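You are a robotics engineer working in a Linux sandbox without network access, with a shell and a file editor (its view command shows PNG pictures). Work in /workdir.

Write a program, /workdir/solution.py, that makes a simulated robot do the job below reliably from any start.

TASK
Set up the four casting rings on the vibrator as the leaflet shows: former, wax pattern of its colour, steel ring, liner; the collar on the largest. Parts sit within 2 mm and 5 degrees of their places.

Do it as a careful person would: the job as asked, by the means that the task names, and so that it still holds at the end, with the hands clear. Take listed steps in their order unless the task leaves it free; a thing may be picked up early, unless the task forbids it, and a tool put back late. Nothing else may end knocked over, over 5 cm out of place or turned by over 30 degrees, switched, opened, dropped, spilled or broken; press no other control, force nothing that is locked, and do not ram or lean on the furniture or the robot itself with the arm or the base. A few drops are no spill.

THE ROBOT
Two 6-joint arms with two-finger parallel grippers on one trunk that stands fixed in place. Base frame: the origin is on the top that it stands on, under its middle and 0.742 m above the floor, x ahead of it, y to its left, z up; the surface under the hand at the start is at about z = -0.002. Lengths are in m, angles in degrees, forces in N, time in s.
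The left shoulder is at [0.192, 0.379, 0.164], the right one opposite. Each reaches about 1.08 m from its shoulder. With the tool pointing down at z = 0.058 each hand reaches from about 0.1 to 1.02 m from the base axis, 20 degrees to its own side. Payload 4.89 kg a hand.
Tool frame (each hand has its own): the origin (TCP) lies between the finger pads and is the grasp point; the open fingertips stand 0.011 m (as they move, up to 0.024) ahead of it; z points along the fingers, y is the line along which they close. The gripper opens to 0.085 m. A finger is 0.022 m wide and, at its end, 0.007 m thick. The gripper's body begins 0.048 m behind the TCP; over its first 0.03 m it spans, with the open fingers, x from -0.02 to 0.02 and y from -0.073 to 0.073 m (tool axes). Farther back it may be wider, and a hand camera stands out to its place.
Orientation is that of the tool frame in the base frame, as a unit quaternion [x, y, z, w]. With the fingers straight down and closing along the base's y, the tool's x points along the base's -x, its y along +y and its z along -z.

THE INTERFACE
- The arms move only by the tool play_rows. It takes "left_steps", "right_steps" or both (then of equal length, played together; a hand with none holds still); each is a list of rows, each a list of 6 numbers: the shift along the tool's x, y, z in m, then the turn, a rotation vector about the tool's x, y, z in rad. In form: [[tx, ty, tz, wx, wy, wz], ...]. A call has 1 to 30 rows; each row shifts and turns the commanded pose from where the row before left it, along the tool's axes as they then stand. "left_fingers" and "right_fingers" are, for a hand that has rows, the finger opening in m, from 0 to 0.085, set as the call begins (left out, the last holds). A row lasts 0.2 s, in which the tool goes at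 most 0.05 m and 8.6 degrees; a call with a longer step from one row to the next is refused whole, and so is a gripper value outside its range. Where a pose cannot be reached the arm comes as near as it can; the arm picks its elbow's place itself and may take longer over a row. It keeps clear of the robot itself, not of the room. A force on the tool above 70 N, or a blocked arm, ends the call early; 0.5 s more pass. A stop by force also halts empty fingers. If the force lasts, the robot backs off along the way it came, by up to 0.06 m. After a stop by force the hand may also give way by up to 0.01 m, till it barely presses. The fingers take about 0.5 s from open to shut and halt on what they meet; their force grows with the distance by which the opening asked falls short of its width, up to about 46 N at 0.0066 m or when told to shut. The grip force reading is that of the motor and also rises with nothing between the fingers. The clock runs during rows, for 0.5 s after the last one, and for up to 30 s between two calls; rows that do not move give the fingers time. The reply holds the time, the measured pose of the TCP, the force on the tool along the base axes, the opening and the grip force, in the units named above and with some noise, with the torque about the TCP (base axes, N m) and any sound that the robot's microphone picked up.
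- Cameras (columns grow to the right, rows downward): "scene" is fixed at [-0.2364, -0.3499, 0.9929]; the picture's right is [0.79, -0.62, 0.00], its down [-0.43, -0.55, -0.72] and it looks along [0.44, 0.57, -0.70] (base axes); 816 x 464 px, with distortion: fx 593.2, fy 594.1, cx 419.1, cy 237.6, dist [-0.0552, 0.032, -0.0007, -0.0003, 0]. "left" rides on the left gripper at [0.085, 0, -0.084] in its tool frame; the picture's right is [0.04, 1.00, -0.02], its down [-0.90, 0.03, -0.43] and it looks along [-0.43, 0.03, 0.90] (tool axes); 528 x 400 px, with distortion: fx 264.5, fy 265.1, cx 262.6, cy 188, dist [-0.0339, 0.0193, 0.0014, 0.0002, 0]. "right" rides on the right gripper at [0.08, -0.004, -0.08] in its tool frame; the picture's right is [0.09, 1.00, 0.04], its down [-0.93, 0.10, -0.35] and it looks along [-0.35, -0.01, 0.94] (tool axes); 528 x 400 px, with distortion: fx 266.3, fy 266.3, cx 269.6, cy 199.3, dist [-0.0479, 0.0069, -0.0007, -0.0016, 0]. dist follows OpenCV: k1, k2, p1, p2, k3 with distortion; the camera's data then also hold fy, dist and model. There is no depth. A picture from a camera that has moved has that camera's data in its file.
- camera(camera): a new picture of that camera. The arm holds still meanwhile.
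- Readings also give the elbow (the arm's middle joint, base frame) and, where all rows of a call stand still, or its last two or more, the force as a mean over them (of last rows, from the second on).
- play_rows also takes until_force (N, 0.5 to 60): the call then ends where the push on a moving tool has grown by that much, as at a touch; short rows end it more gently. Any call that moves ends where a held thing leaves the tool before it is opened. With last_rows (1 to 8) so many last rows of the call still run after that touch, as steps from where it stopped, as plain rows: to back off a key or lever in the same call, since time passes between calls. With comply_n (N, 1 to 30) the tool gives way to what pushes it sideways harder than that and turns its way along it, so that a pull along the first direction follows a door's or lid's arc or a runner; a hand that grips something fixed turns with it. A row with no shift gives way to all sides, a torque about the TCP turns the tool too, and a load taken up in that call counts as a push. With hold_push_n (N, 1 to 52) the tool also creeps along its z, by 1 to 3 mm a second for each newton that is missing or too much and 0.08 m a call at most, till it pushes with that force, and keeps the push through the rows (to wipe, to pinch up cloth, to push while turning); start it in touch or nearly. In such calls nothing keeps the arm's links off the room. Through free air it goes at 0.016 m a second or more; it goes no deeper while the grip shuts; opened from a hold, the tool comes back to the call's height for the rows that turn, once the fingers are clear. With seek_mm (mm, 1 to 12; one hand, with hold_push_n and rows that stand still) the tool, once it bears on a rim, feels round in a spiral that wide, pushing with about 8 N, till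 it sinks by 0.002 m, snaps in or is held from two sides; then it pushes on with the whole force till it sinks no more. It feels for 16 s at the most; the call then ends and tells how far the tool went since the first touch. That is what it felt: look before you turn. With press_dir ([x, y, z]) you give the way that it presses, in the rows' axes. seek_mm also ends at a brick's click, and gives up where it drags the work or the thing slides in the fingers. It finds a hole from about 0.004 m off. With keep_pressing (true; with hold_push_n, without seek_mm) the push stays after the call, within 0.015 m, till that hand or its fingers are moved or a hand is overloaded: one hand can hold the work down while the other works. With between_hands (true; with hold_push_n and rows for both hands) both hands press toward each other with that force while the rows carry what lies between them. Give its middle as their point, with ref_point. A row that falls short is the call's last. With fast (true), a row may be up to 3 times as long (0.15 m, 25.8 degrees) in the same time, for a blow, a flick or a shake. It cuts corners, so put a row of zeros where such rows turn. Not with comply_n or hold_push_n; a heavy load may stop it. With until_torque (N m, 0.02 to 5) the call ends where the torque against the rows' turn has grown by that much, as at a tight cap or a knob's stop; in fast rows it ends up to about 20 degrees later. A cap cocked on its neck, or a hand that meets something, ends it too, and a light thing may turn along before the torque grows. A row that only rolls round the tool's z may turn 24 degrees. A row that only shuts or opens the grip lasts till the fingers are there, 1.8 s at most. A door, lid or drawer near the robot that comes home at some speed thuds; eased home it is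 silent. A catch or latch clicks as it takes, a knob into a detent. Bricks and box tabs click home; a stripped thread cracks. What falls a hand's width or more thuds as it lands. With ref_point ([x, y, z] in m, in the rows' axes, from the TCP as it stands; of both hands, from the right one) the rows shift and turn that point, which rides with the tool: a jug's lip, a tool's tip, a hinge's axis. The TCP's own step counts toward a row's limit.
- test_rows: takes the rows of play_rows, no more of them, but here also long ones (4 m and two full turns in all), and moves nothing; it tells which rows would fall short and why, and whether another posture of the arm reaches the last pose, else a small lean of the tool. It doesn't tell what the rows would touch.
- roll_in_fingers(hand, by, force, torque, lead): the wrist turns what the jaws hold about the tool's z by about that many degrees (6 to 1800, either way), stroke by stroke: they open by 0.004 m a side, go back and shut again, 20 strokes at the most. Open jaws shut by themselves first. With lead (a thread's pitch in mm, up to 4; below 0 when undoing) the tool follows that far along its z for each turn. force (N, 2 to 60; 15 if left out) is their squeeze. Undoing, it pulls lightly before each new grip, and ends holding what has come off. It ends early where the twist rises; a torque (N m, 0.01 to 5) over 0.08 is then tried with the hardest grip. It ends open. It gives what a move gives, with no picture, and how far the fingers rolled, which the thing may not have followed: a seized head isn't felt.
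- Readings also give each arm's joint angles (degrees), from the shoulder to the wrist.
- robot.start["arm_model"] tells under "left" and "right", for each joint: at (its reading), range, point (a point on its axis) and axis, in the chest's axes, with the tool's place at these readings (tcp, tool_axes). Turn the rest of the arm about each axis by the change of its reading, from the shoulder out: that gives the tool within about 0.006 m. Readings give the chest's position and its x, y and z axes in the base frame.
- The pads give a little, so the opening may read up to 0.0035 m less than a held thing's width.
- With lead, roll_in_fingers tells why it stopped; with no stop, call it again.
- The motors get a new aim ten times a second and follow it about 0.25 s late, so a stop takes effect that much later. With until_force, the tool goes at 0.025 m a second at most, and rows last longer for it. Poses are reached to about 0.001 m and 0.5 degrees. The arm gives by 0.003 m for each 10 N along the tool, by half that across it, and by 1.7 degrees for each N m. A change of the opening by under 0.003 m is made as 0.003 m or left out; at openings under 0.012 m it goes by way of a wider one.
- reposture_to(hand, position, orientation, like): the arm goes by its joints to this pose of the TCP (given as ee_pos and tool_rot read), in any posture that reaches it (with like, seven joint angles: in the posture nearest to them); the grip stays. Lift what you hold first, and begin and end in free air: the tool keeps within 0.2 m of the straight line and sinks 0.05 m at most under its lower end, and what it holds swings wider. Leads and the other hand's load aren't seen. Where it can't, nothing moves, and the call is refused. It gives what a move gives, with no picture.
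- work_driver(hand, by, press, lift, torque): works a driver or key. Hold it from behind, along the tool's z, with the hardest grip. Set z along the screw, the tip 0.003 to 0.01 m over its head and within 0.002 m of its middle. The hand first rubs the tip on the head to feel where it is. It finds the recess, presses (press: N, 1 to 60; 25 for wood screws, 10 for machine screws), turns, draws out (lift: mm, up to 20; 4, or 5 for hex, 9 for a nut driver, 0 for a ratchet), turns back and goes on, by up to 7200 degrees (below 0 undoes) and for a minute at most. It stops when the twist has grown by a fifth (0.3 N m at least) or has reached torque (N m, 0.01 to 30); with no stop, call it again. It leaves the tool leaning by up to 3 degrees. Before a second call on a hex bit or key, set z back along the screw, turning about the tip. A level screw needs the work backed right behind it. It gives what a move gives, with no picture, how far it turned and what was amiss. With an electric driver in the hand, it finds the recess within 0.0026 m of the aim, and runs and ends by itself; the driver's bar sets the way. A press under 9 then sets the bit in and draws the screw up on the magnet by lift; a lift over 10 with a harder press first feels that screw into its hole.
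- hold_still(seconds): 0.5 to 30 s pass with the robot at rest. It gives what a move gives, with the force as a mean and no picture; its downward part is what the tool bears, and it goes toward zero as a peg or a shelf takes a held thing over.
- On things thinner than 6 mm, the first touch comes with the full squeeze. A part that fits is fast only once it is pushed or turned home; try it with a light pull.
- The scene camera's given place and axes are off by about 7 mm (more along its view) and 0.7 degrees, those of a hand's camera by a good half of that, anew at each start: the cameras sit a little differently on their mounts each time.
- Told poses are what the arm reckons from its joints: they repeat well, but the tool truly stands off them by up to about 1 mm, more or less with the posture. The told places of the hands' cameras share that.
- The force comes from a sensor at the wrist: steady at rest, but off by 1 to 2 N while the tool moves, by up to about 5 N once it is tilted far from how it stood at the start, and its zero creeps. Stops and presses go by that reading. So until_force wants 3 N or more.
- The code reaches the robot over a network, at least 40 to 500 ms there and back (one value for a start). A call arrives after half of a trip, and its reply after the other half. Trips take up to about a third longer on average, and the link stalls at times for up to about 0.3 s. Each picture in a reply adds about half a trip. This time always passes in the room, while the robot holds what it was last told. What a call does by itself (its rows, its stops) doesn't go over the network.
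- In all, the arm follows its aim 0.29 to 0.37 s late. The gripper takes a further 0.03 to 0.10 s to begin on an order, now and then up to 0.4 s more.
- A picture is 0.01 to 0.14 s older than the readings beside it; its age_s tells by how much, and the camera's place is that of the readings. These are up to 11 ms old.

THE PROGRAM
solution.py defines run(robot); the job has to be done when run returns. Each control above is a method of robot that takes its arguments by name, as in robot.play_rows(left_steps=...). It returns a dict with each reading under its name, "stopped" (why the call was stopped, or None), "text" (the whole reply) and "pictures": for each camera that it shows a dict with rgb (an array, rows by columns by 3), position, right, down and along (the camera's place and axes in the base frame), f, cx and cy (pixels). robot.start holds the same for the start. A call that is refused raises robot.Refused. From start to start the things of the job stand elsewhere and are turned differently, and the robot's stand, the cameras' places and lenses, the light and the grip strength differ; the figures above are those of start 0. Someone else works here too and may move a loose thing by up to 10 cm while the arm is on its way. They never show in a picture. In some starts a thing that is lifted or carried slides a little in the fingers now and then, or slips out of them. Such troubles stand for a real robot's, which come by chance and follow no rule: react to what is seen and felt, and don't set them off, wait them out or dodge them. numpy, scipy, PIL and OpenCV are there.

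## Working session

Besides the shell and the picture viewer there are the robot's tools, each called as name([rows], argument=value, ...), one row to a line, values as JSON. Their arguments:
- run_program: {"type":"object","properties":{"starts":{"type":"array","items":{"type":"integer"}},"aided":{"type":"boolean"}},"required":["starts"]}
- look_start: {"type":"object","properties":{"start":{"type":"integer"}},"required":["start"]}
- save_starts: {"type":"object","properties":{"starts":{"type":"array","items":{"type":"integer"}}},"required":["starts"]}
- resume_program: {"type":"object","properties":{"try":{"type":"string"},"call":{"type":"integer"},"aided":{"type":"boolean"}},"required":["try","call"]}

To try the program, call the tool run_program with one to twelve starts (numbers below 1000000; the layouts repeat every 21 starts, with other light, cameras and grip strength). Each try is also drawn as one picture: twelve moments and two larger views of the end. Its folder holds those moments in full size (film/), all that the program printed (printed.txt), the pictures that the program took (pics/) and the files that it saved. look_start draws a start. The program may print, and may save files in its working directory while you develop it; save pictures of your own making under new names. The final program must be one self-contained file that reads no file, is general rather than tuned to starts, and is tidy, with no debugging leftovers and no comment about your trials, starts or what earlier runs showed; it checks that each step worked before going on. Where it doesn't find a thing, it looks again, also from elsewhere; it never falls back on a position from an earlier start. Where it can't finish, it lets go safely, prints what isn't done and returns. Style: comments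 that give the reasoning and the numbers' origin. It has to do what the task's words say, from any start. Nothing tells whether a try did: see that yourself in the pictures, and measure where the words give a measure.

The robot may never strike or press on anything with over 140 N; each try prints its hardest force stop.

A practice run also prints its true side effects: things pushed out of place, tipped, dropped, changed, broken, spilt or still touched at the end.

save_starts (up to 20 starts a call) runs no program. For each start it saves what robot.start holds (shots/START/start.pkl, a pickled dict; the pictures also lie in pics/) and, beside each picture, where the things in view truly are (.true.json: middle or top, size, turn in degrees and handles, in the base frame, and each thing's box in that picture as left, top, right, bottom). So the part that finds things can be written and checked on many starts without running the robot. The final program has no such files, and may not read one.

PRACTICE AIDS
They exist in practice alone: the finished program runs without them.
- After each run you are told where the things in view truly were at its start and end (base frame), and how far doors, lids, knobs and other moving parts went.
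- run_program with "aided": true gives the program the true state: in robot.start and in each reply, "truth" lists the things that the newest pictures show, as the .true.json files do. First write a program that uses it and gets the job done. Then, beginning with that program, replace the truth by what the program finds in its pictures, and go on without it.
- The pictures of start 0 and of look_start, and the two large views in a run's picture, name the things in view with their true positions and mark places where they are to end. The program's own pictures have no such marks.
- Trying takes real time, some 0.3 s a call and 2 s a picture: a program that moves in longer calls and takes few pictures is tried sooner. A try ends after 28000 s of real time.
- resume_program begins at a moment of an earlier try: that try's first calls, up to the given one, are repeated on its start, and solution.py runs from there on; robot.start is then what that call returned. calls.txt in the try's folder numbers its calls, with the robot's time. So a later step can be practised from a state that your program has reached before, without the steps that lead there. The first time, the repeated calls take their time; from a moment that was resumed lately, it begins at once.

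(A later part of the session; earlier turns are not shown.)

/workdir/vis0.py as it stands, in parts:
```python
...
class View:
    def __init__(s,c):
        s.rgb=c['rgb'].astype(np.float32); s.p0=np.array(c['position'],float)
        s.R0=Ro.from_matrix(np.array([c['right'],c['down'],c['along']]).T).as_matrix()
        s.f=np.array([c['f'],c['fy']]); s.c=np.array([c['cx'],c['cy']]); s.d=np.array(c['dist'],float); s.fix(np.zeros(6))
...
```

View /workdir/tmp/a.png

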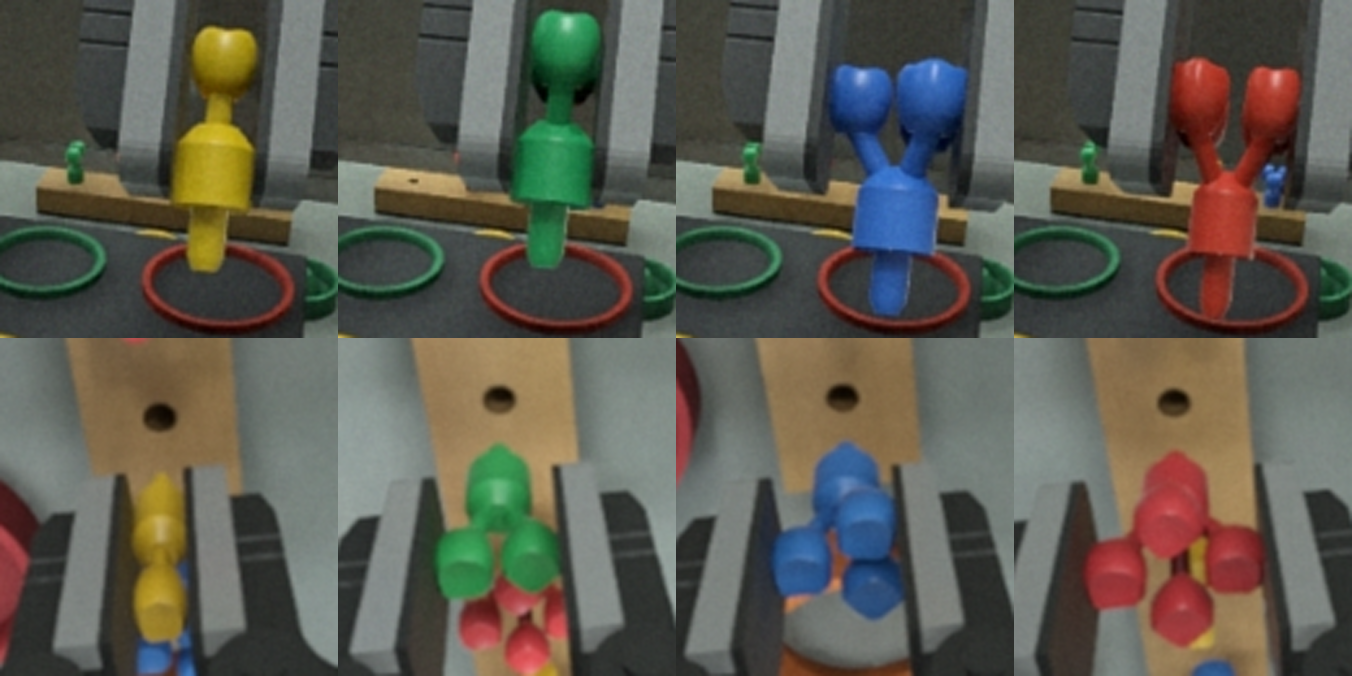

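```bash
cd /workdir && df -h . | tail -1 && cat > src/a_base.py <<'EOF'
"""Set up the four casting rings on the vibrator, as the leaflet shows.

The hand cameras are first calibrated on the vibrator's four coloured seats, which also gives
the height of the table and the size of the kit.  Every part is then found by fitting its known
outline to the pictures.  For each part the program chooses a hand and a grip that clear
everything around, looks again just before gripping, measures the part in the fingers and its
place on the vibrator, lowers it in under a force guard and looks at the result.

Poses are 4 x 4 matrices in the base frame; most functions also take stacks of them.  Lengths
are in m and angles in rad; MM and DEG convert.
"""
import itertools
from collections import namedtuple

import cv2
import numpy as np
from scipy.optimize import least_squares
from scipy.spatial.transform import Rotation
from scipy.special import erf

MM, DEG = 1e-3, np.pi / 180
X, Y, Z = np.eye(3)


# ------------------------------------------------------------------------------------ geometry

def frame(origin=(0, 0, 0), turn=(0, 0, 0)):
    """The pose with this origin and rotation vector."""
    origin, turn = np.broadcast_arrays(np.asarray(origin, float), np.asarray(turn, float))
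    pose = np.zeros(origin.shape[:-1] + (4, 4))
    matrices = Rotation.from_rotvec(turn.reshape(-1, 3).copy()).as_matrix()
    pose[..., :3, :3] = matrices.reshape(turn.shape + (3,))
    pose[..., :3, 3] = origin
    pose[..., 3, 3] = 1
    return pose


def along(axis, amounts):
    return np.multiply.outer(amounts, axis)


def turned(axis, angles):
    return frame(turn=along(axis, angles))


def raised(pose, heights):
    return frame(along(Z, heights)) @ pose


def place_of(pose):
    return pose[..., :3, 3]


def turn_of(pose):
    return Rotation.from_matrix(pose[..., :3, :3]).as_rotvec()


def yaw_of(pose):
    """The part of a pose's rotation that is about the vertical."""
    return np.arctan2(pose[..., 1, 0] - pose[..., 0, 1], pose[..., 0, 0] + pose[..., 1, 1])


def lean_of(pose):
    return np.arccos(np.clip(pose[..., 2, 2], -1, 1))


def carry_points(pose, points):
    return points @ np.swapaxes(pose[..., :3, :3], -1, -2) + pose[..., None, :3, 3]


def length(vectors):
    return np.sqrt((vectors * vectors).sum(-1))


def unit(vectors):
    return vectors / (length(vectors)[..., None] + 1e-12)


def radial(angles):
    return np.stack([np.cos(angles), np.sin(angles), np.zeros_like(angles)], -1)


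def wrapped(angles):
    return (angles + np.pi) % (2 * np.pi) - np.pi


def grid(middle, reach, step):
    """The points of a level square grid that lie within reach of its middle."""
    ticks = np.arange(-int(reach / step), int(reach / step) + 1) * step
    offsets = np.stack(np.meshgrid(ticks, ticks, [0.0]), -1).reshape(-1, 3)
    return middle + offsets[length(offsets) <= reach]


def box_distance(excess):
    """Signed distance from a box, given how far a point lies beyond each pair of its faces."""
    return length(np.maximum(excess, 0)) + np.minimum(excess.max(-1), 0)


def rod_distance(points, start, end):
    rod, offsets = (end - start)[..., None, :], points - start[..., None, :]
    share = np.clip((offsets * rod).sum(-1) / (rod * rod).sum(-1), 0, 1)
    return length(offsets - share[..., None] * rod)


inverse = np.linalg.inv

EOF
cat > src/b_kit.py <<'EOF'

# ------------------------------------------------------------------------------------- the kit
# Sizes are those of a kit of scale 1, measured on the parts with a calibrated camera.  The whole
# kit is some percent larger or smaller; that one scale is found at each start.

COLOURS = ("red", "blue", "green", "yellow")            # the leaflet's code, largest set first
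SIZES = ("large", "medium", "small", "mini")
SEAT_PLACES = np.array([[1, 1, 0], [1, -1, 0], [-1, 1, 0], [-1, -1, 0]]) * [40.1, 42.1, 0] * MM
VIBRATOR = np.array([160, 169, 58.2]) * MM              # up to the top of its plate
RACK = np.array([164, 30, 20]) * MM
RACK_FOOT = 12 * MM                                     # a racked pattern's tip over the table

# What each kind of part stands on, and the height of its foot over the foot of that.
STACK = {"former": ("seat", 0.0), "pattern": ("former", 10.5 * MM), "ring": ("former", 5.8 * MM),
         "liner": ("ring", 0.0), "collar": ("ring", 46 * MM)}

SOCKET = np.array([4.7, 1.8, 19.0]) * MM                # top of a former's cone: radius, wall, height

# A pattern is a peg, a hub and 1 to 4 tooth-shaped heads, each given by (radius, height) along
# its side.  The heads stand evenly round the axis, the first toward the vibrator's -y, as in the
# leaflet's view from above.
PEG = np.array([[1.7, 0], [2.5, 3], [2.5, 8.5]]) * MM
HUB = np.array([[5.5, 8.5], [5.5, 16.5], [3, 19]]) * MM
HEAD = np.array([[2, 22.8], [3.5, 24.3], [4.4, 27], [4.5, 29], [4.1, 30.7], [3.2, 31.7]]) * MM
HEAD_SPREAD = np.array([8.5, 6.5, 4.9, 0]) * MM

# An outline is a list of short pieces of edge.  Each has a point on the edge (outer), one on the
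# part's own side of it (inner) and the step to the next piece.  On a rim, inner is an edge too.
Outline = namedtuple("Outline", "outer inner step rim seen")


def joined(pieces):
    pieces = [(outer, inner, np.broadcast_to(step, outer.shape),
               np.broadcast_to(rim, outer.shape[:2]), np.broadcast_to(seen, outer.shape[:2]))
              for outer, inner, step, rim, seen in pieces]
    return Outline(*(np.concatenate(field, 1) for field in zip(*pieces)))


class Part:
    """A part or seat.  Its pose has the origin at its foot and z along its axis."""

    def __init__(self, kind, size):
        self.kind, self.size = kind, size
        self.colour = {"ring": "steel", "liner": "white", "collar": "orange"}.get(kind, COLOURS[size])
        self.name = f"{SIZES[size]} {self.colour} {kind}"
        radius, height = 25 - 3.2 * size, 54 - 3 * size         # of the set's steel ring
        self.radius, self.wall, self.height = MM * np.array({
            "seat": (radius + 8.93, 3.15, 4.8),
            "former": (radius + 4.26, 2.8, 14.8),
            "pattern": (max(HEAD_SPREAD[size] / MM + 4.5, 5.5), 20, 32),
            "ring": (radius, 1.8, height),
            "liner": (radius - 2.1, 1.45, height - 3),
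            "collar": (29.0, 3.1, 22)}[kind])
        self.pose = None                                        # None while it is not found
        self.placed = False

    def heads(self):
        count = 4 - self.size
        return HEAD_SPREAD[self.size] * radial(np.arange(count) * 2 * np.pi / count - np.pi / 2)

    def outline(self, eyes, count):
        """The edges seen from each of the eyes (own axes), with count pieces to a full rim."""
        return (self._pattern_outline if self.kind == "pattern" else self._tube_outline)(eyes, count)

    def _tube_outline(self, eyes, count):
        bearing = np.arctan2(eyes[:, 1:2], eyes[:, :1])
        flank = np.arccos(np.minimum(self.radius / (length(eyes[:, None, :2]) + 1e-9), 1))

        def end(radius, wall, height, up, pieces, hollow):
            angles = (np.arange(pieces) + 0.5) * 2 * np.pi / pieces - np.pi
            out = radial(bearing + angles)
            facing = (eyes[:, 2:] - height) * up > 0.25 * length(eyes)[:, None]
            outer = radius * out + height * Z
            inner = outer - np.where(facing[..., None], wall * out, 3 * MM * up * Z)
            step = out[..., [1, 0, 2]] * ((Y - X) * 2 * np.pi * radius / pieces)
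            return outer, inner, step, facing & hollow, facing | (np.abs(angles) < flank)

        pieces = [end(self.radius, self.wall, self.height, 1, count, True),
                  end(self.radius, self.wall, 0, -1, count, self.kind != "former")]
        steps = int(count * self.height / (3 * np.pi * self.radius))
        for side in (-1, 1) if steps else ():
            levels = along(Z, (np.arange(steps) + 0.5) * self.height / steps)
            outer = self.radius * radial(bearing + side * flank) + levels
            inner = self.radius * radial(bearing + side * (flank - 0.6)) + levels
            pieces.append((outer, inner, Z * self.height / steps, False, flank > 0.6))
        if self.kind == "former":
            outer, inner, step, facing, _ = end(*SOCKET, 1, count // 4, True)
            pieces.append((outer, inner, step, facing, facing))
        return joined(pieces)

    def _pattern_outline(self, eyes, count):
        lumps = [(0 * Z, PEG), (0 * Z, HUB)] + [(foot, HEAD) for foot in self.heads()]
        middles = np.array([foot + side[:, 1].mean() * Z for foot, side in lumps])
        radii = np.array([side[:, 0].max() for _, side in lumps])
        angles = np.arange(count // 3) * 2 * np.pi / (count // 3)
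        pieces = []
        for index, (foot, side) in enumerate(lumps):
            # A convex lump's outline is its farthest point in each direction across the sight.
            sight = unit(middles[index] - eyes)[:, None]
            across = unit(np.cross(sight, Z + 1e-6 * X))
            out = np.cos(angles)[:, None] * across + np.sin(angles)[:, None] * np.cross(sight, across)
            level = out * (X + Y)
            corner = side[(np.stack([length(level), out[..., 2]], -1) @ side.T).argmax(-1)]
            outer = foot + corner[..., :1] * unit(level) + corner[..., 1:] * Z
            # Wax before wax shows hardly any edge, so only the rim of the whole figure counts.
            rays, others = unit(outer - eyes[:, None]), middles - eyes[:, None]
            misses = (others * others).sum(-1)[:, None] - (rays @ np.swapaxes(others, 1, 2)) ** 2
            free = np.delete(misses > (radii + 1.0 * MM) ** 2, index, -1).all(-1)
            step = np.cross(sight, out) * radii[index] * angles[1]
            pieces.append((outer, outer - 2.5 * MM * out, step, False, free))
        return joined(pieces)


class Bench:
    """What is known of the table and of all that stands on it."""

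    def __init__(self):
        self.scale, self.table = 1.0, 0.0
        self.seats = [Part("seat", size) for size in range(4)]
        # The leaflet's steps in their order; within a step it goes from mini to large.
        self.parts = [Part(kind, size) for kind in ("former", "pattern", "ring", "liner")
                      for size in (3, 2, 1, 0)] + [Part("collar", 0)]
        self.vibrator = None
        # Until the bench has been seen, everything lower than a standing leaflet counts as solid.
        self.boxes = {"unseen": (frame(), np.array([2, 2, 0.29]))}

    def part(self, kind, size):
        return next(p for p in self.seats + self.parts if (p.kind, p.size) == (kind, size))

    def sized(self, pose):
        """The map from a part's sizes at scale 1 to the base frame."""
        return pose * [self.scale, self.scale, self.scale, 1]

    def stand_box(self, name, pose, size):
        self.boxes[name] = raised(pose, size[2] * self.scale / 2), size * self.scale / 2

    def distance(self, points, without=(), hollow=False):
        """Signed distance of each point from the nearest thing."""
        shape, points = points.shape[:-1], points.reshape(-1, 3)
        nearest = points[:, 2] - self.table
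        for pose, half in self.boxes.values():
            local = carry_points(inverse(pose), points)
            nearest = np.minimum(nearest, box_distance(np.abs(local) - half))
        for part in self.seats + self.parts:
            if part.pose is None or part in without:
                continue
            bound = np.hypot(part.radius, part.height) * self.scale
            near = np.flatnonzero(length(points - place_of(part.pose)) - bound < nearest)
            local = carry_points(inverse(self.sized(part.pose)), points[near])
            beyond = length(local[:, :2]) - part.radius
            if hollow:
                beyond = np.maximum(beyond, -part.wall - beyond)
            excess = np.stack([beyond, np.abs(local[:, 2] - part.height / 2) - part.height / 2], -1)
            nearest[near] = np.minimum(nearest[near], box_distance(excess) * self.scale)
        return nearest.reshape(shape)

    def hides(self, eye, points, part):
        """Which points of a part lie behind something else.  Steps are finer than any wall."""
        rays = along(unit(eye - points), np.arange(2, 110, 1.3) * MM)
        return (self.distance(points + rays, [part], hollow=True) < 0).any(0)

EOF
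cat > src/c_vision.py <<'EOF'

# -------------------------------------------------------------------------------------- seeing

# Hue and half the width of its range, in degrees, in a picture whose greys have been made grey.
HUES = {"red": (354, 18), "orange": (22, 14), "yellow": (45, 16), "green": (143, 35),
        "blue": (216, 28)}

Sighting = namedtuple("Sighting", "pose match")         # match: the share of its outline that shows
Edges = namedtuple("Edges", "points pixels normals doubt share")


def ramp(values, low, high):
    return np.clip((values - low) / (high - low), 0, 1)


def sample(image, pixels, method=cv2.INTER_LINEAR):
    rows = pixels.reshape(len(pixels), -1, 2).astype(np.float32)
    return cv2.remap(image, rows, None, method).reshape(pixels.shape[:-1] + image.shape[2:])


class View:
    """One picture of a hand camera, freed of lens distortion."""

    def __init__(self, picture, hand):
        self.hand = hand
        self.told = camera_pose(picture)
        self.focal = np.array([picture["f"], picture.get("fy", picture["f"])])
        self.centre = np.array([picture["cx"], picture["cy"]])
        self.size = np.array(picture["rgb"].shape[1::-1])
        lens = np.vstack([np.column_stack([np.diag(self.focal), self.centre]), Z])
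        maps = cv2.initUndistortRectifyMap(lens, np.array(picture.get("dist", [0.0] * 5), float),
                                           None, lens, self.size.tolist(), cv2.CV_32FC1)
        self.rgb = cv2.remap(picture["rgb"].astype(np.float32), *maps, cv2.INTER_CUBIC,
                             borderMode=cv2.BORDER_REPLICATE).clip(0, 255)
        self.free = np.zeros(self.rgb.shape[:2], np.float32)
        self.free[4:-4, 4:-4] = 1
        for block in finger_blocks(hand.opening):
            corners = self.project(hand.pose, block).round().astype(np.int32)
            cv2.fillConvexPoly(self.free, cv2.convexHull(corners), 0)
        self.free = cv2.erode(self.free, np.ones((7, 7)))
        self._find_grain()
        self._balance_colours()

    def _find_grain(self):
        """The edges' directions, at doubled angle and with a length of up to 1 however faint
        they are, since steel on a grey table shows little contrast: sharp, and spread out."""
        light = cv2.GaussianBlur(np.sqrt(self.rgb + 5), (0, 0), 0.7)
        right, down = cv2.Sobel(light, -1, 1, 0), cv2.Sobel(light, -1, 0, 1)
        energy = (right ** 2 + down ** 2).sum(2)
        strongest = cv2.dilate(energy, np.ones((3, 3))) + 8 * np.median(energy) + 0.05
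        sharp = np.dstack([(down ** 2 - right ** 2).sum(2), -2 * (right * down).sum(2)])
        sharp /= strongest[..., None]
        self.grain = [np.dstack([field, self.free]).astype(np.float32)
                      for field in (sharp, cv2.GaussianBlur(sharp, (0, 0), 1.5))]

    def _balance_colours(self):
        """Table, plate and leaflet are near grey and fill most of a picture; use them as white."""
        pixels = self.rgb[::4, ::4].reshape(-1, 3) + 5
        cast = np.median(pixels / pixels.mean(1, keepdims=True), 0)
        self.hsv = cv2.cvtColor(cv2.GaussianBlur((self.rgb + 5) / cast, (0, 0), 0.6), cv2.COLOR_RGB2HSV)
        self.tints = {}

    def tint(self, colour):
        """How well each pixel agrees with a colour, from 0 to 1."""
        if colour not in self.tints:
            hue, depth, value = np.moveaxis(self.hsv, -1, 0)
            if colour == "steel":               # it mirrors its surroundings, but only weakly
                tint = ramp(depth, 0.6, 0.35)
            elif colour == "white":
                tint = ramp(depth, 0.5, 0.3) * ramp(value / np.percentile(value, 99), 0.35, 0.65)
            else:
                middle, half = HUES[colour]
                off = np.abs((hue - middle + 180) % 360 - 180)
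                tint = ramp(off, half * 1.25, half * 0.75) * ramp(depth, 0.25, 0.45)
            self.tints[colour] = tint.astype(np.float32)
        return self.tints[colour]

    @property
    def pose(self):
        return self.hand.offset @ self.told @ self.hand.mount

    def project(self, pose, points):
        seen = carry_points(inverse(self.pose) @ pose, points)
        return seen[..., :2] / np.maximum(seen[..., 2:], 0.01) * self.focal + self.centre

    def shows(self, points, margin=0):
        pixels = self.project(np.eye(4), points)
        return ((pixels > margin) & (pixels < self.size - margin)).all(-1)


def camera_pose(picture):
    axes = np.column_stack([picture["right"], picture["down"], picture["along"]])
    return frame(picture["position"], turn_of(axes))


class Finder:
    """Finds one part in some views.

    A search may shift and turn the part in the axes of a pivot; play holds the standard
    deviations of these six motions.  Squash maps the part's own axes to its shape in a grip."""

    def __init__(self, bench, part, views, squash=np.eye(4)):
        self.bench, self.part, self.views = bench, part, views
        self.shape = bench.sized(squash)

    def _trace(self, view, poses, count):
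        models = poses @ self.shape
        outline = self.part.outline(place_of(inverse(models) @ view.pose), count)
        outer = view.project(models, outline.outer)
        step = view.project(models, outline.outer + outline.step) - outer
        return outline, outer, view.project(models, outline.inner), step

    def score(self, poses, count, blurred):
        """A quick measure, for many poses at once, of edges and colour along the outline."""
        sums = np.zeros((4, len(poses)))
        middles = carry_points(poses @ self.shape, self.part.height / 2 * Z[None])[:, 0]
        for view in self.views:
            shown = np.flatnonzero(view.shows(middles))
            for first in range(0, len(shown), 1000):
                some = shown[first:first + 1000]
                outline, outer, inner, step = self._trace(view, poses[some], count)
                span = length(step) + 1e-9
                right, down = step[..., 0] / span, step[..., 1] / span
                outside, inside = sample(view.grain[blurred], outer), sample(view.grain[blurred], inner)
                grain = np.where(outline.rim[..., None], (outside + inside) / 2, outside)
                edge = grain[..., 0] * (right ** 2 - down ** 2) + grain[..., 1] * 2 * right * down
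                weight = span * outline.seen * (1 + outline.rim)
                weight *= outside[..., 2] / (weight.sum(1, keepdims=True) + 1e-9)
                tint = sample(view.tint(self.part.colour), (outer + inner) / 2)
                sums[:, some] += [(weight * value).sum(1) for value in (1, edge, tint, edge * tint)]
        edge, tint, both = sums[1:] / (np.maximum(sums[0], 0.6) + 0.1)
        return 0.3 * tint + 0.5 * edge * tint + 0.5 * both

    def edges(self, view, pose, reach=1.5):
        """Where the picture has each piece of the outline, to a fraction of a pixel.

        Across a piece, the colours should be one blurred step, or two on a rim.  Their levels
        are left free; how well that fits, over shifts of up to reach pixels, gives the shift
        and its doubt."""
        outline, *traced = self._trace(view, pose[None], 48)
        points = np.where(outline.rim[0, :, None], (outline.outer + outline.inner)[0] / 2, outline.outer[0])
        outer, inner, step = (field[0] for field in traced)
        share = length(step) * outline.seen[0] * (1 + 2 * outline.rim[0])
        used = outline.seen[0] & (length(step) > 0.7) & (sample(view.free, outer) > 0.99)
        used[used] = ~self.bench.hides(place_of(view.pose), carry_points(pose @ self.shape, points[used]),
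                                       self.part)
        if not used.any():
            return None
        outer, inner, step, rim = outer[used], inner[used], step[used], outline.rim[0, used]
        normals = unit(step[:, ::-1] * [1, -1])
        width = ((outer - inner) * normals).sum(1)
        normals, width = normals * np.where(width < 0, -1, 1)[:, None], np.abs(width) * rim
        across = np.arange(4, -4.1 - min(width.max(), 12), -0.5)
        line = outer[:, None] + across[:, None] * normals[:, None]
        colours = np.mean([sample(view.rgb, line + k * step[:, None], cv2.INTER_CUBIC)
                           for k in (-0.3, 0, 0.3)], 0)
        window = np.clip(reach + 2 + width[:, None] / 2 - np.abs(across + width[:, None] / 2), 0, 1)
        shifts = np.linspace(-reach, reach, 15)
        past = np.broadcast_to(across - shifts[:, None], (len(outer), 15, len(across)))
        blur = 1.3                                      # sqrt(2) times the cameras' 0.9 px
        steps = np.stack([np.ones_like(past), erf(past / blur),
                          erf((past + width[:, None, None]) / blur)], -2) * window[:, None, None]
        colours = colours * window[..., None]
        sums = steps @ colours[:, None]
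        levels = np.linalg.solve(steps @ np.swapaxes(steps, -1, -2) + 1e-4 * np.eye(3), sums)
        misfit = (colours ** 2).sum((1, 2))[:, None] - (levels * sums).sum((2, 3))
        least = misfit.min(1, keepdims=True)
        # Neighbouring samples and the three colours share their errors, about 6 of them each.
        noise = 6 * (least / (3 * (window ** 2).sum(1, keepdims=True)) + 3)
        odds = np.exp((least - misfit) / (2 * noise))
        odds /= odds.sum(1, keepdims=True)
        shift = odds @ shifts
        doubt = np.sqrt(np.maximum(odds @ shifts ** 2 - shift ** 2, 0) + 0.2 ** 2)
        tint = sample(view.tint(self.part.colour), (outer + inner) / 2 + shift[:, None] * normals)
        doubt[(doubt > 0.55) | (odds[:, 0] + odds[:, -1] > 0.25) | (tint < 0.2)] = np.inf
        pixels = view.project(pose @ self.shape, points[used]) + shift[:, None] * normals
        return Edges(points[used], pixels, normals, doubt, share[used] / share.sum())

    def fit(self, pose, pivot, play, start=np.zeros(6)):
        """Robust least squares on the edges, held toward the given pose as firmly as play says.

        A seventh unknown lets the size give by 0.4 %, the doubt of the kit's figures, so that a
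        single picture does not read too much distance out of a part's apparent size."""
        def moved(amounts):
            motion = amounts[..., :6] * play
            return pivot @ frame(motion[..., :3], motion[..., 3:]) @ inverse(pivot) @ pose

        def misses(amounts):
            growth = 0.004 * amounts[:, 6, None, None]
            top = self.part.height * Z
            return np.concatenate([
                ((view.project(moved(amounts) @ self.shape, e.points + growth * (e.points - top))
                  - e.pixels) * e.normals).sum(-1) for view, e in found], 1)

        amounts = np.append(start, 0.0)
        views = [view for view in self.views if view.shows(place_of(moved(amounts))[None], -40)[0]]
        for reach in (2.0, 1.5, 1.5):
            found = [(view, self.edges(view, moved(amounts), reach)) for view in views]
            found = [(view, e) for view, e in found if e]
            if not found:
                return Sighting(moved(amounts), 0.0)
            doubt = np.concatenate([e.doubt for _, e in found])
            for _ in range(5):
                miss = misses(amounts + np.vstack([np.zeros(7), 1e-3 * np.eye(7)])) / doubt
                slopes, trust = (miss[1:] - miss[0]) / 1e-3, 1 / (1 + (miss[0] / 1.5) ** 2)
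                amounts -= np.linalg.solve((slopes * trust) @ slopes.T + 4 * np.eye(7),
                                           (slopes * trust) @ miss[0] + 4 * amounts)
        share = np.concatenate([e.share for _, e in found])
        # A tooth is not quite round: its outline strays from the model's by about 0.3 mm.
        slack = 1.2 if self.part.kind == "pattern" else 0.7
        hits = np.isfinite(doubt) * np.exp(-(misses(amounts[None])[0] / slack) ** 4)
        return Sighting(moved(amounts), float(hits @ share / max(share.sum(), 0.4)))

    def near(self, pose, play, pivot=None, trials=600):
        """The best fit within about twice the play: a narrowing random search, then the fit."""
        if pivot is None:
            pivot = frame(carry_points(pose @ self.shape, self.part.height * 0.7 * Z[None])[0])
        chance, best = np.random.default_rng(0), np.zeros((1, 6))
        for stage, spread in enumerate((1.2, 0.5, 0.25, 0.12, 0.06)):
            count = trials if stage == 0 else trials // 2
            amounts = best[np.arange(count) % len(best)] + spread * chance.standard_normal((count, 6))
            amounts = np.vstack([best, amounts])
            motion = amounts * play
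            poses = pivot @ frame(motion[:, :3], motion[:, 3:]) @ inverse(pivot) @ pose
            scores = self.score(poses, 24, blurred=stage < 3) - 0.002 * (amounts ** 2).sum(1)
            best = amounts[np.argsort(-scores)[:10 - 2 * stage]]
        return self.fit(pose, pivot, play, best[0])

    def among(self, poses, play, wanted):
        """The best few sightings, well apart, that start from any of a great many poses."""
        poses = poses[np.argsort(-self.score(poses, 12, blurred=True))[:600]]
        poses = poses[np.argsort(-self.score(poses, 30, blurred=True))]
        sightings = []
        while len(poses) and len(sightings) < wanted:
            sightings.append(self.near(poses[0], play, trials=100))
            poses = poses[length(place_of(poses) - place_of(poses[0])) > 12 * MM]
        return sorted(sightings, key=lambda sighting: -sighting.match)


def play_of(level, height, lean=0.0, yaw=0.0):
    """Play in mm and degrees: in the two level directions, in height, in lean and in yaw."""
    return np.array([level * MM, level * MM, height * MM, lean * DEG, lean * DEG, yaw * DEG])

EOF
cat > src/d_robot.py <<'EOF'

# ----------------------------------------------------------------------------------- the robot
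# Link lengths are those of robot.start["arm_model"]; thicknesses are read off the pictures.

UPPER_ARM, FOREARM, WRIST_LINK, TOOL_LENGTH = 0.425, 0.392, 0.1, 0.2421
SHOULDER_OFFSET, ELBOW_OFFSET, WRIST_OFFSET = 0.138, 0.007, 0.134       # out of the arm's plane
MAST = (np.array([0.0, 0, 0.05]), np.array([-0.2, 0, 0.8]), 0.04)
DOWN = turned(Y, np.pi)                                                 # the fingers point down
FULLY_OPEN = 0.085


class Setback(Exception):
    """A step did not work out; the hand has to let go safely and try again."""


def fingertip(opening):
    """How far the tips stand ahead of the TCP.  They swing on 57.5 mm links, which gives the
    stated 11 mm when open and 24 mm when shut."""
    return np.sqrt(0.0575 ** 2 - (opening / 2 - 0.0057) ** 2) - 0.033


def finger_blocks(opening):
    """The corners of convex blocks that cover each finger's pad and its links."""
    # Sections: distance behind the tip, half width, and inner and outer face from the pad, in mm.
    pad = ((0, 11, 0, 8), (7, 11, 0, 14), (38, 11, 0, 17))
    links = ((27, 14, 6, 18), (40, 20, 2, 36), (95, 20, -10, 50))
    return [np.array([[x * half * MM, side * (opening / 2 + y * MM), fingertip(opening) - back * MM]
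                      for back, half, *faces in sections for x in (-1, 1) for y in faces])
            for side in (-1, 1) for sections in (pad, links)]


def gripper_balls(opening):
    """Balls (x, y, z, radius in the tool's axes) that stand for fingers, body and camera."""
    finger = [(x, y, 0.5, 0.5) for x in (-10.5, 0, 10.5) for y in (0.5, 7.5)]
    finger += [(x, 7, back, 7) for x in (-5, 5) for back in (11, 22)]
    finger += [(x, y, back, y) for x in (-5, 5) for y, back in ((11, 34), (17, 48))]
    balls = [(x * MM, side * (opening / 2 + y * MM), fingertip(opening) - back * MM, radius * MM)
             for side in (-1, 1) for x, y, back, radius in finger]
    balls += [(0, y, -0.068, 0.025) for y in (-0.05, 0, 0.05)]
    balls += [(0, 0, -0.1, 0.045), (-0.04, 0, -0.11, 0.03), (0.045, 0, -0.11, 0.03)]
    return np.array(balls + [(0.085, 0, -0.09, 0.032)])


class Hand:
    """One arm with its gripper and camera."""

    def __init__(self, link, name):
        self.link, self.name = link, name
        self.side = 1 if name == "right" else -1
        start = link.robot.start
        self.shoulder = np.add(start["chest position"], start["arm_model"][name]["point"][0])
        self.offset = np.eye(4)         # from where this arm reckons things to where the left does
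        self.mount = np.eye(4)          # from the camera's told pose to its true one
        self.calibrated = False
        self.aim = self.pose            # the commanded pose, from which rows go on
        self.asked = FULLY_OPEN
        self.camera = inverse(self.pose) @ camera_pose(start["pictures"][name])
        self.held = self.grip = None    # the part in the fingers, and its pose in the tool's axes

    def reading(self, key):
        return self.link.readings[f"{self.name}_{key}"]

    @property
    def pose(self):
        turn = Rotation.from_quat(self.reading("tool_rot")).as_rotvec()
        return self.offset @ frame(self.reading("ee_pos"), turn)

    @property
    def opening(self):
        return self.reading("grip_width")

    def posture(self, poses):
        """Inverse kinematics with the elbow up: whether each pose is in reach, the angle of the
        last joint, and the links as rods (start, end, radius) from the foot to the wrist."""
        tool = poses[..., :3, 2]
        wrist = place_of(poses) - TOOL_LENGTH * tool
        out = wrist - self.shoulder
        swing = np.arcsin(np.minimum(WRIST_OFFSET / length(out[..., :2]), 1))
        ahead = radial(np.arctan2(out[..., 1], out[..., 0]) - self.side * swing)
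        inward = self.side * np.cross(Z, ahead)
        link = unit(self.side * np.cross(tool, inward))
        knee = wrist - WRIST_LINK * link
        far, high = ((knee - self.shoulder) * ahead).sum(-1), (knee - self.shoulder)[..., 2]
        cosine = (far ** 2 + high ** 2 - UPPER_ARM ** 2 - FOREARM ** 2) / (2 * UPPER_ARM * FOREARM)
        bend = np.arccos(np.clip(cosine, -1, 1))
        lift = np.arctan2(far, high) - np.arctan2(FOREARM * np.sin(bend), UPPER_ARM + FOREARM * cosine)
        upper = UPPER_ARM * (np.sin(lift)[..., None] * ahead + along(Z, np.cos(lift)))
        roll = np.arctan2((link * poses[..., :3, 1]).sum(-1), -(link * poses[..., :3, 0]).sum(-1))
        shoulder = self.shoulder + 0 * inward
        root, elbow = shoulder + SHOULDER_OFFSET * inward, shoulder + ELBOW_OFFSET * inward + upper
        cuff = knee - (WRIST_OFFSET - ELBOW_OFFSET) * inward
        rods = [(shoulder - 0.14 * Z, shoulder + 0.02 * Z, 0.065), (shoulder, root + 0.02 * inward, 0.06),
                (root, root + upper, 0.05), (root + upper, elbow, 0.06), (elbow, cuff, 0.04),
                (cuff - 0.02 * inward, knee, 0.04), (knee - 0.02 * link, wrist, 0.04),
                (wrist - 0.02 * tool, wrist + 0.12 * tool, 0.04)]
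        # The elbow's range is 2 to 164 degrees and the roll's 175 either way; keep off the ends,
        # most of all off the stretched arm, which follows badly.
        reached = (bend > 20 * DEG) & (bend < 161 * DEG) & (np.abs(roll) < 168 * DEG) & (swing < 1.1)
        return reached, roll, rods

    def play(self, poses, opening=None, **options):
        """Go through the poses, one row each.  Returns why that stopped early, or None."""
        steps = inverse(np.concatenate([self.aim[None], poses[:-1]])) @ poses
        rows = np.hstack([place_of(steps), turn_of(steps)])
        if opening is not None:
            options[f"{self.name}_fingers"] = self.asked = float(np.clip(opening, 0, FULLY_OPEN))
        for first in range(0, len(rows), 30):
            options[f"{self.name}_steps"] = rows[first:first + 30].tolist()
            self.link.readings = self.link.robot.play_rows(**options)
            self.aim, stopped = poses[:first + 30][-1], self.link.readings["stopped"]
            miss = inverse(self.aim) @ self.pose
            # Poses are reached to 1 mm and 0.5 degrees; four times that means it fell short.
            if stopped or length(place_of(miss)) > 4 * MM or length(turn_of(miss)) > 2 * DEG:
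                self.aim = self.pose
                return stopped or "the arm fell short"
        return None

    def allows(self, poses):
        """Whether the robot's own check passes a way, thinned to the 30 rows that it takes."""
        poses = poses[np.unique(np.linspace(0, len(poses) - 1, 30).round().astype(int))]
        steps = inverse(np.concatenate([self.aim[None], poses[:-1]])) @ poses
        rows = np.hstack([place_of(steps), turn_of(steps)]).tolist()
        return "fall short" not in self.link.robot.test_rows(**{f"{self.name}_steps": rows})["text"]

    def slide(self, goal, step, **options):
        """Go straight to a pose nearby, so far in a row."""
        return self.play(straight(self.aim, goal, step), **options)

    def fingers(self, opening):
        self.play(np.array([self.aim] * 3), opening)

    def look(self):
        """A picture is up to 0.14 s older than its pose, so rest for a row first."""
        self.play(self.aim[None])
        if self.held:
            self.held.pose = self.pose @ self.grip
        return View(self.link.robot.camera(camera=self.name)["pictures"][self.name], self)


class Link:
    """The robot and its latest readings, which both hands share."""

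    def __init__(self, robot):
        self.robot, self.readings = robot, robot.start


def straight(start, goal, step):
    shift, turn = place_of(goal) - place_of(start), turn_of(inverse(start) @ goal)
    rows = int(max(length(shift) / step, length(turn) / (6 * DEG))) + 1
    shares = np.arange(1, rows + 1) / rows
    return frame(along(shift, shares)) @ start @ turned(turn, shares)


def swing(hand, start, goal, laps, step):
    """The way from start to goal round the arm's own foot, with so many extra turns of yaw.
    Yaw and lean change separately, so that a part that is upright at both ends stays upright."""
    ends = np.array([place_of(start), place_of(goal)]) - hand.shoulder
    bearings, radii = np.arctan2(ends[:, 1], ends[:, 0]), length(ends[:, :2])
    first, last = frame(turn=turn_of(start)), frame(turn=turn_of(goal))
    yaw = yaw_of(last @ first.T) + 2 * np.pi * laps
    lean = turn_of(first.T @ turned(Z, -yaw) @ last)
    way = length(np.array([np.ptp(bearings) * radii.max(), np.ptp(radii), np.ptp(ends[:, 2])]))
    rows = int(max(way / step, (abs(yaw) + length(lean)) / (8 * DEG))) + 1
    shares = np.arange(1, rows + 1) / rows
    bearing, radius, height = (np.interp(shares, [0, 1], ends) for ends in (bearings, radii, ends[:, 2]))
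    places = hand.shoulder + radius[:, None] * radial(bearing) + along(Z, height)
    return frame(places, along(Z, yaw * shares)) @ first @ turned(lean, shares)

EOF
```

```text
/dev/vda        252G  2.0G   80G   3% /
```

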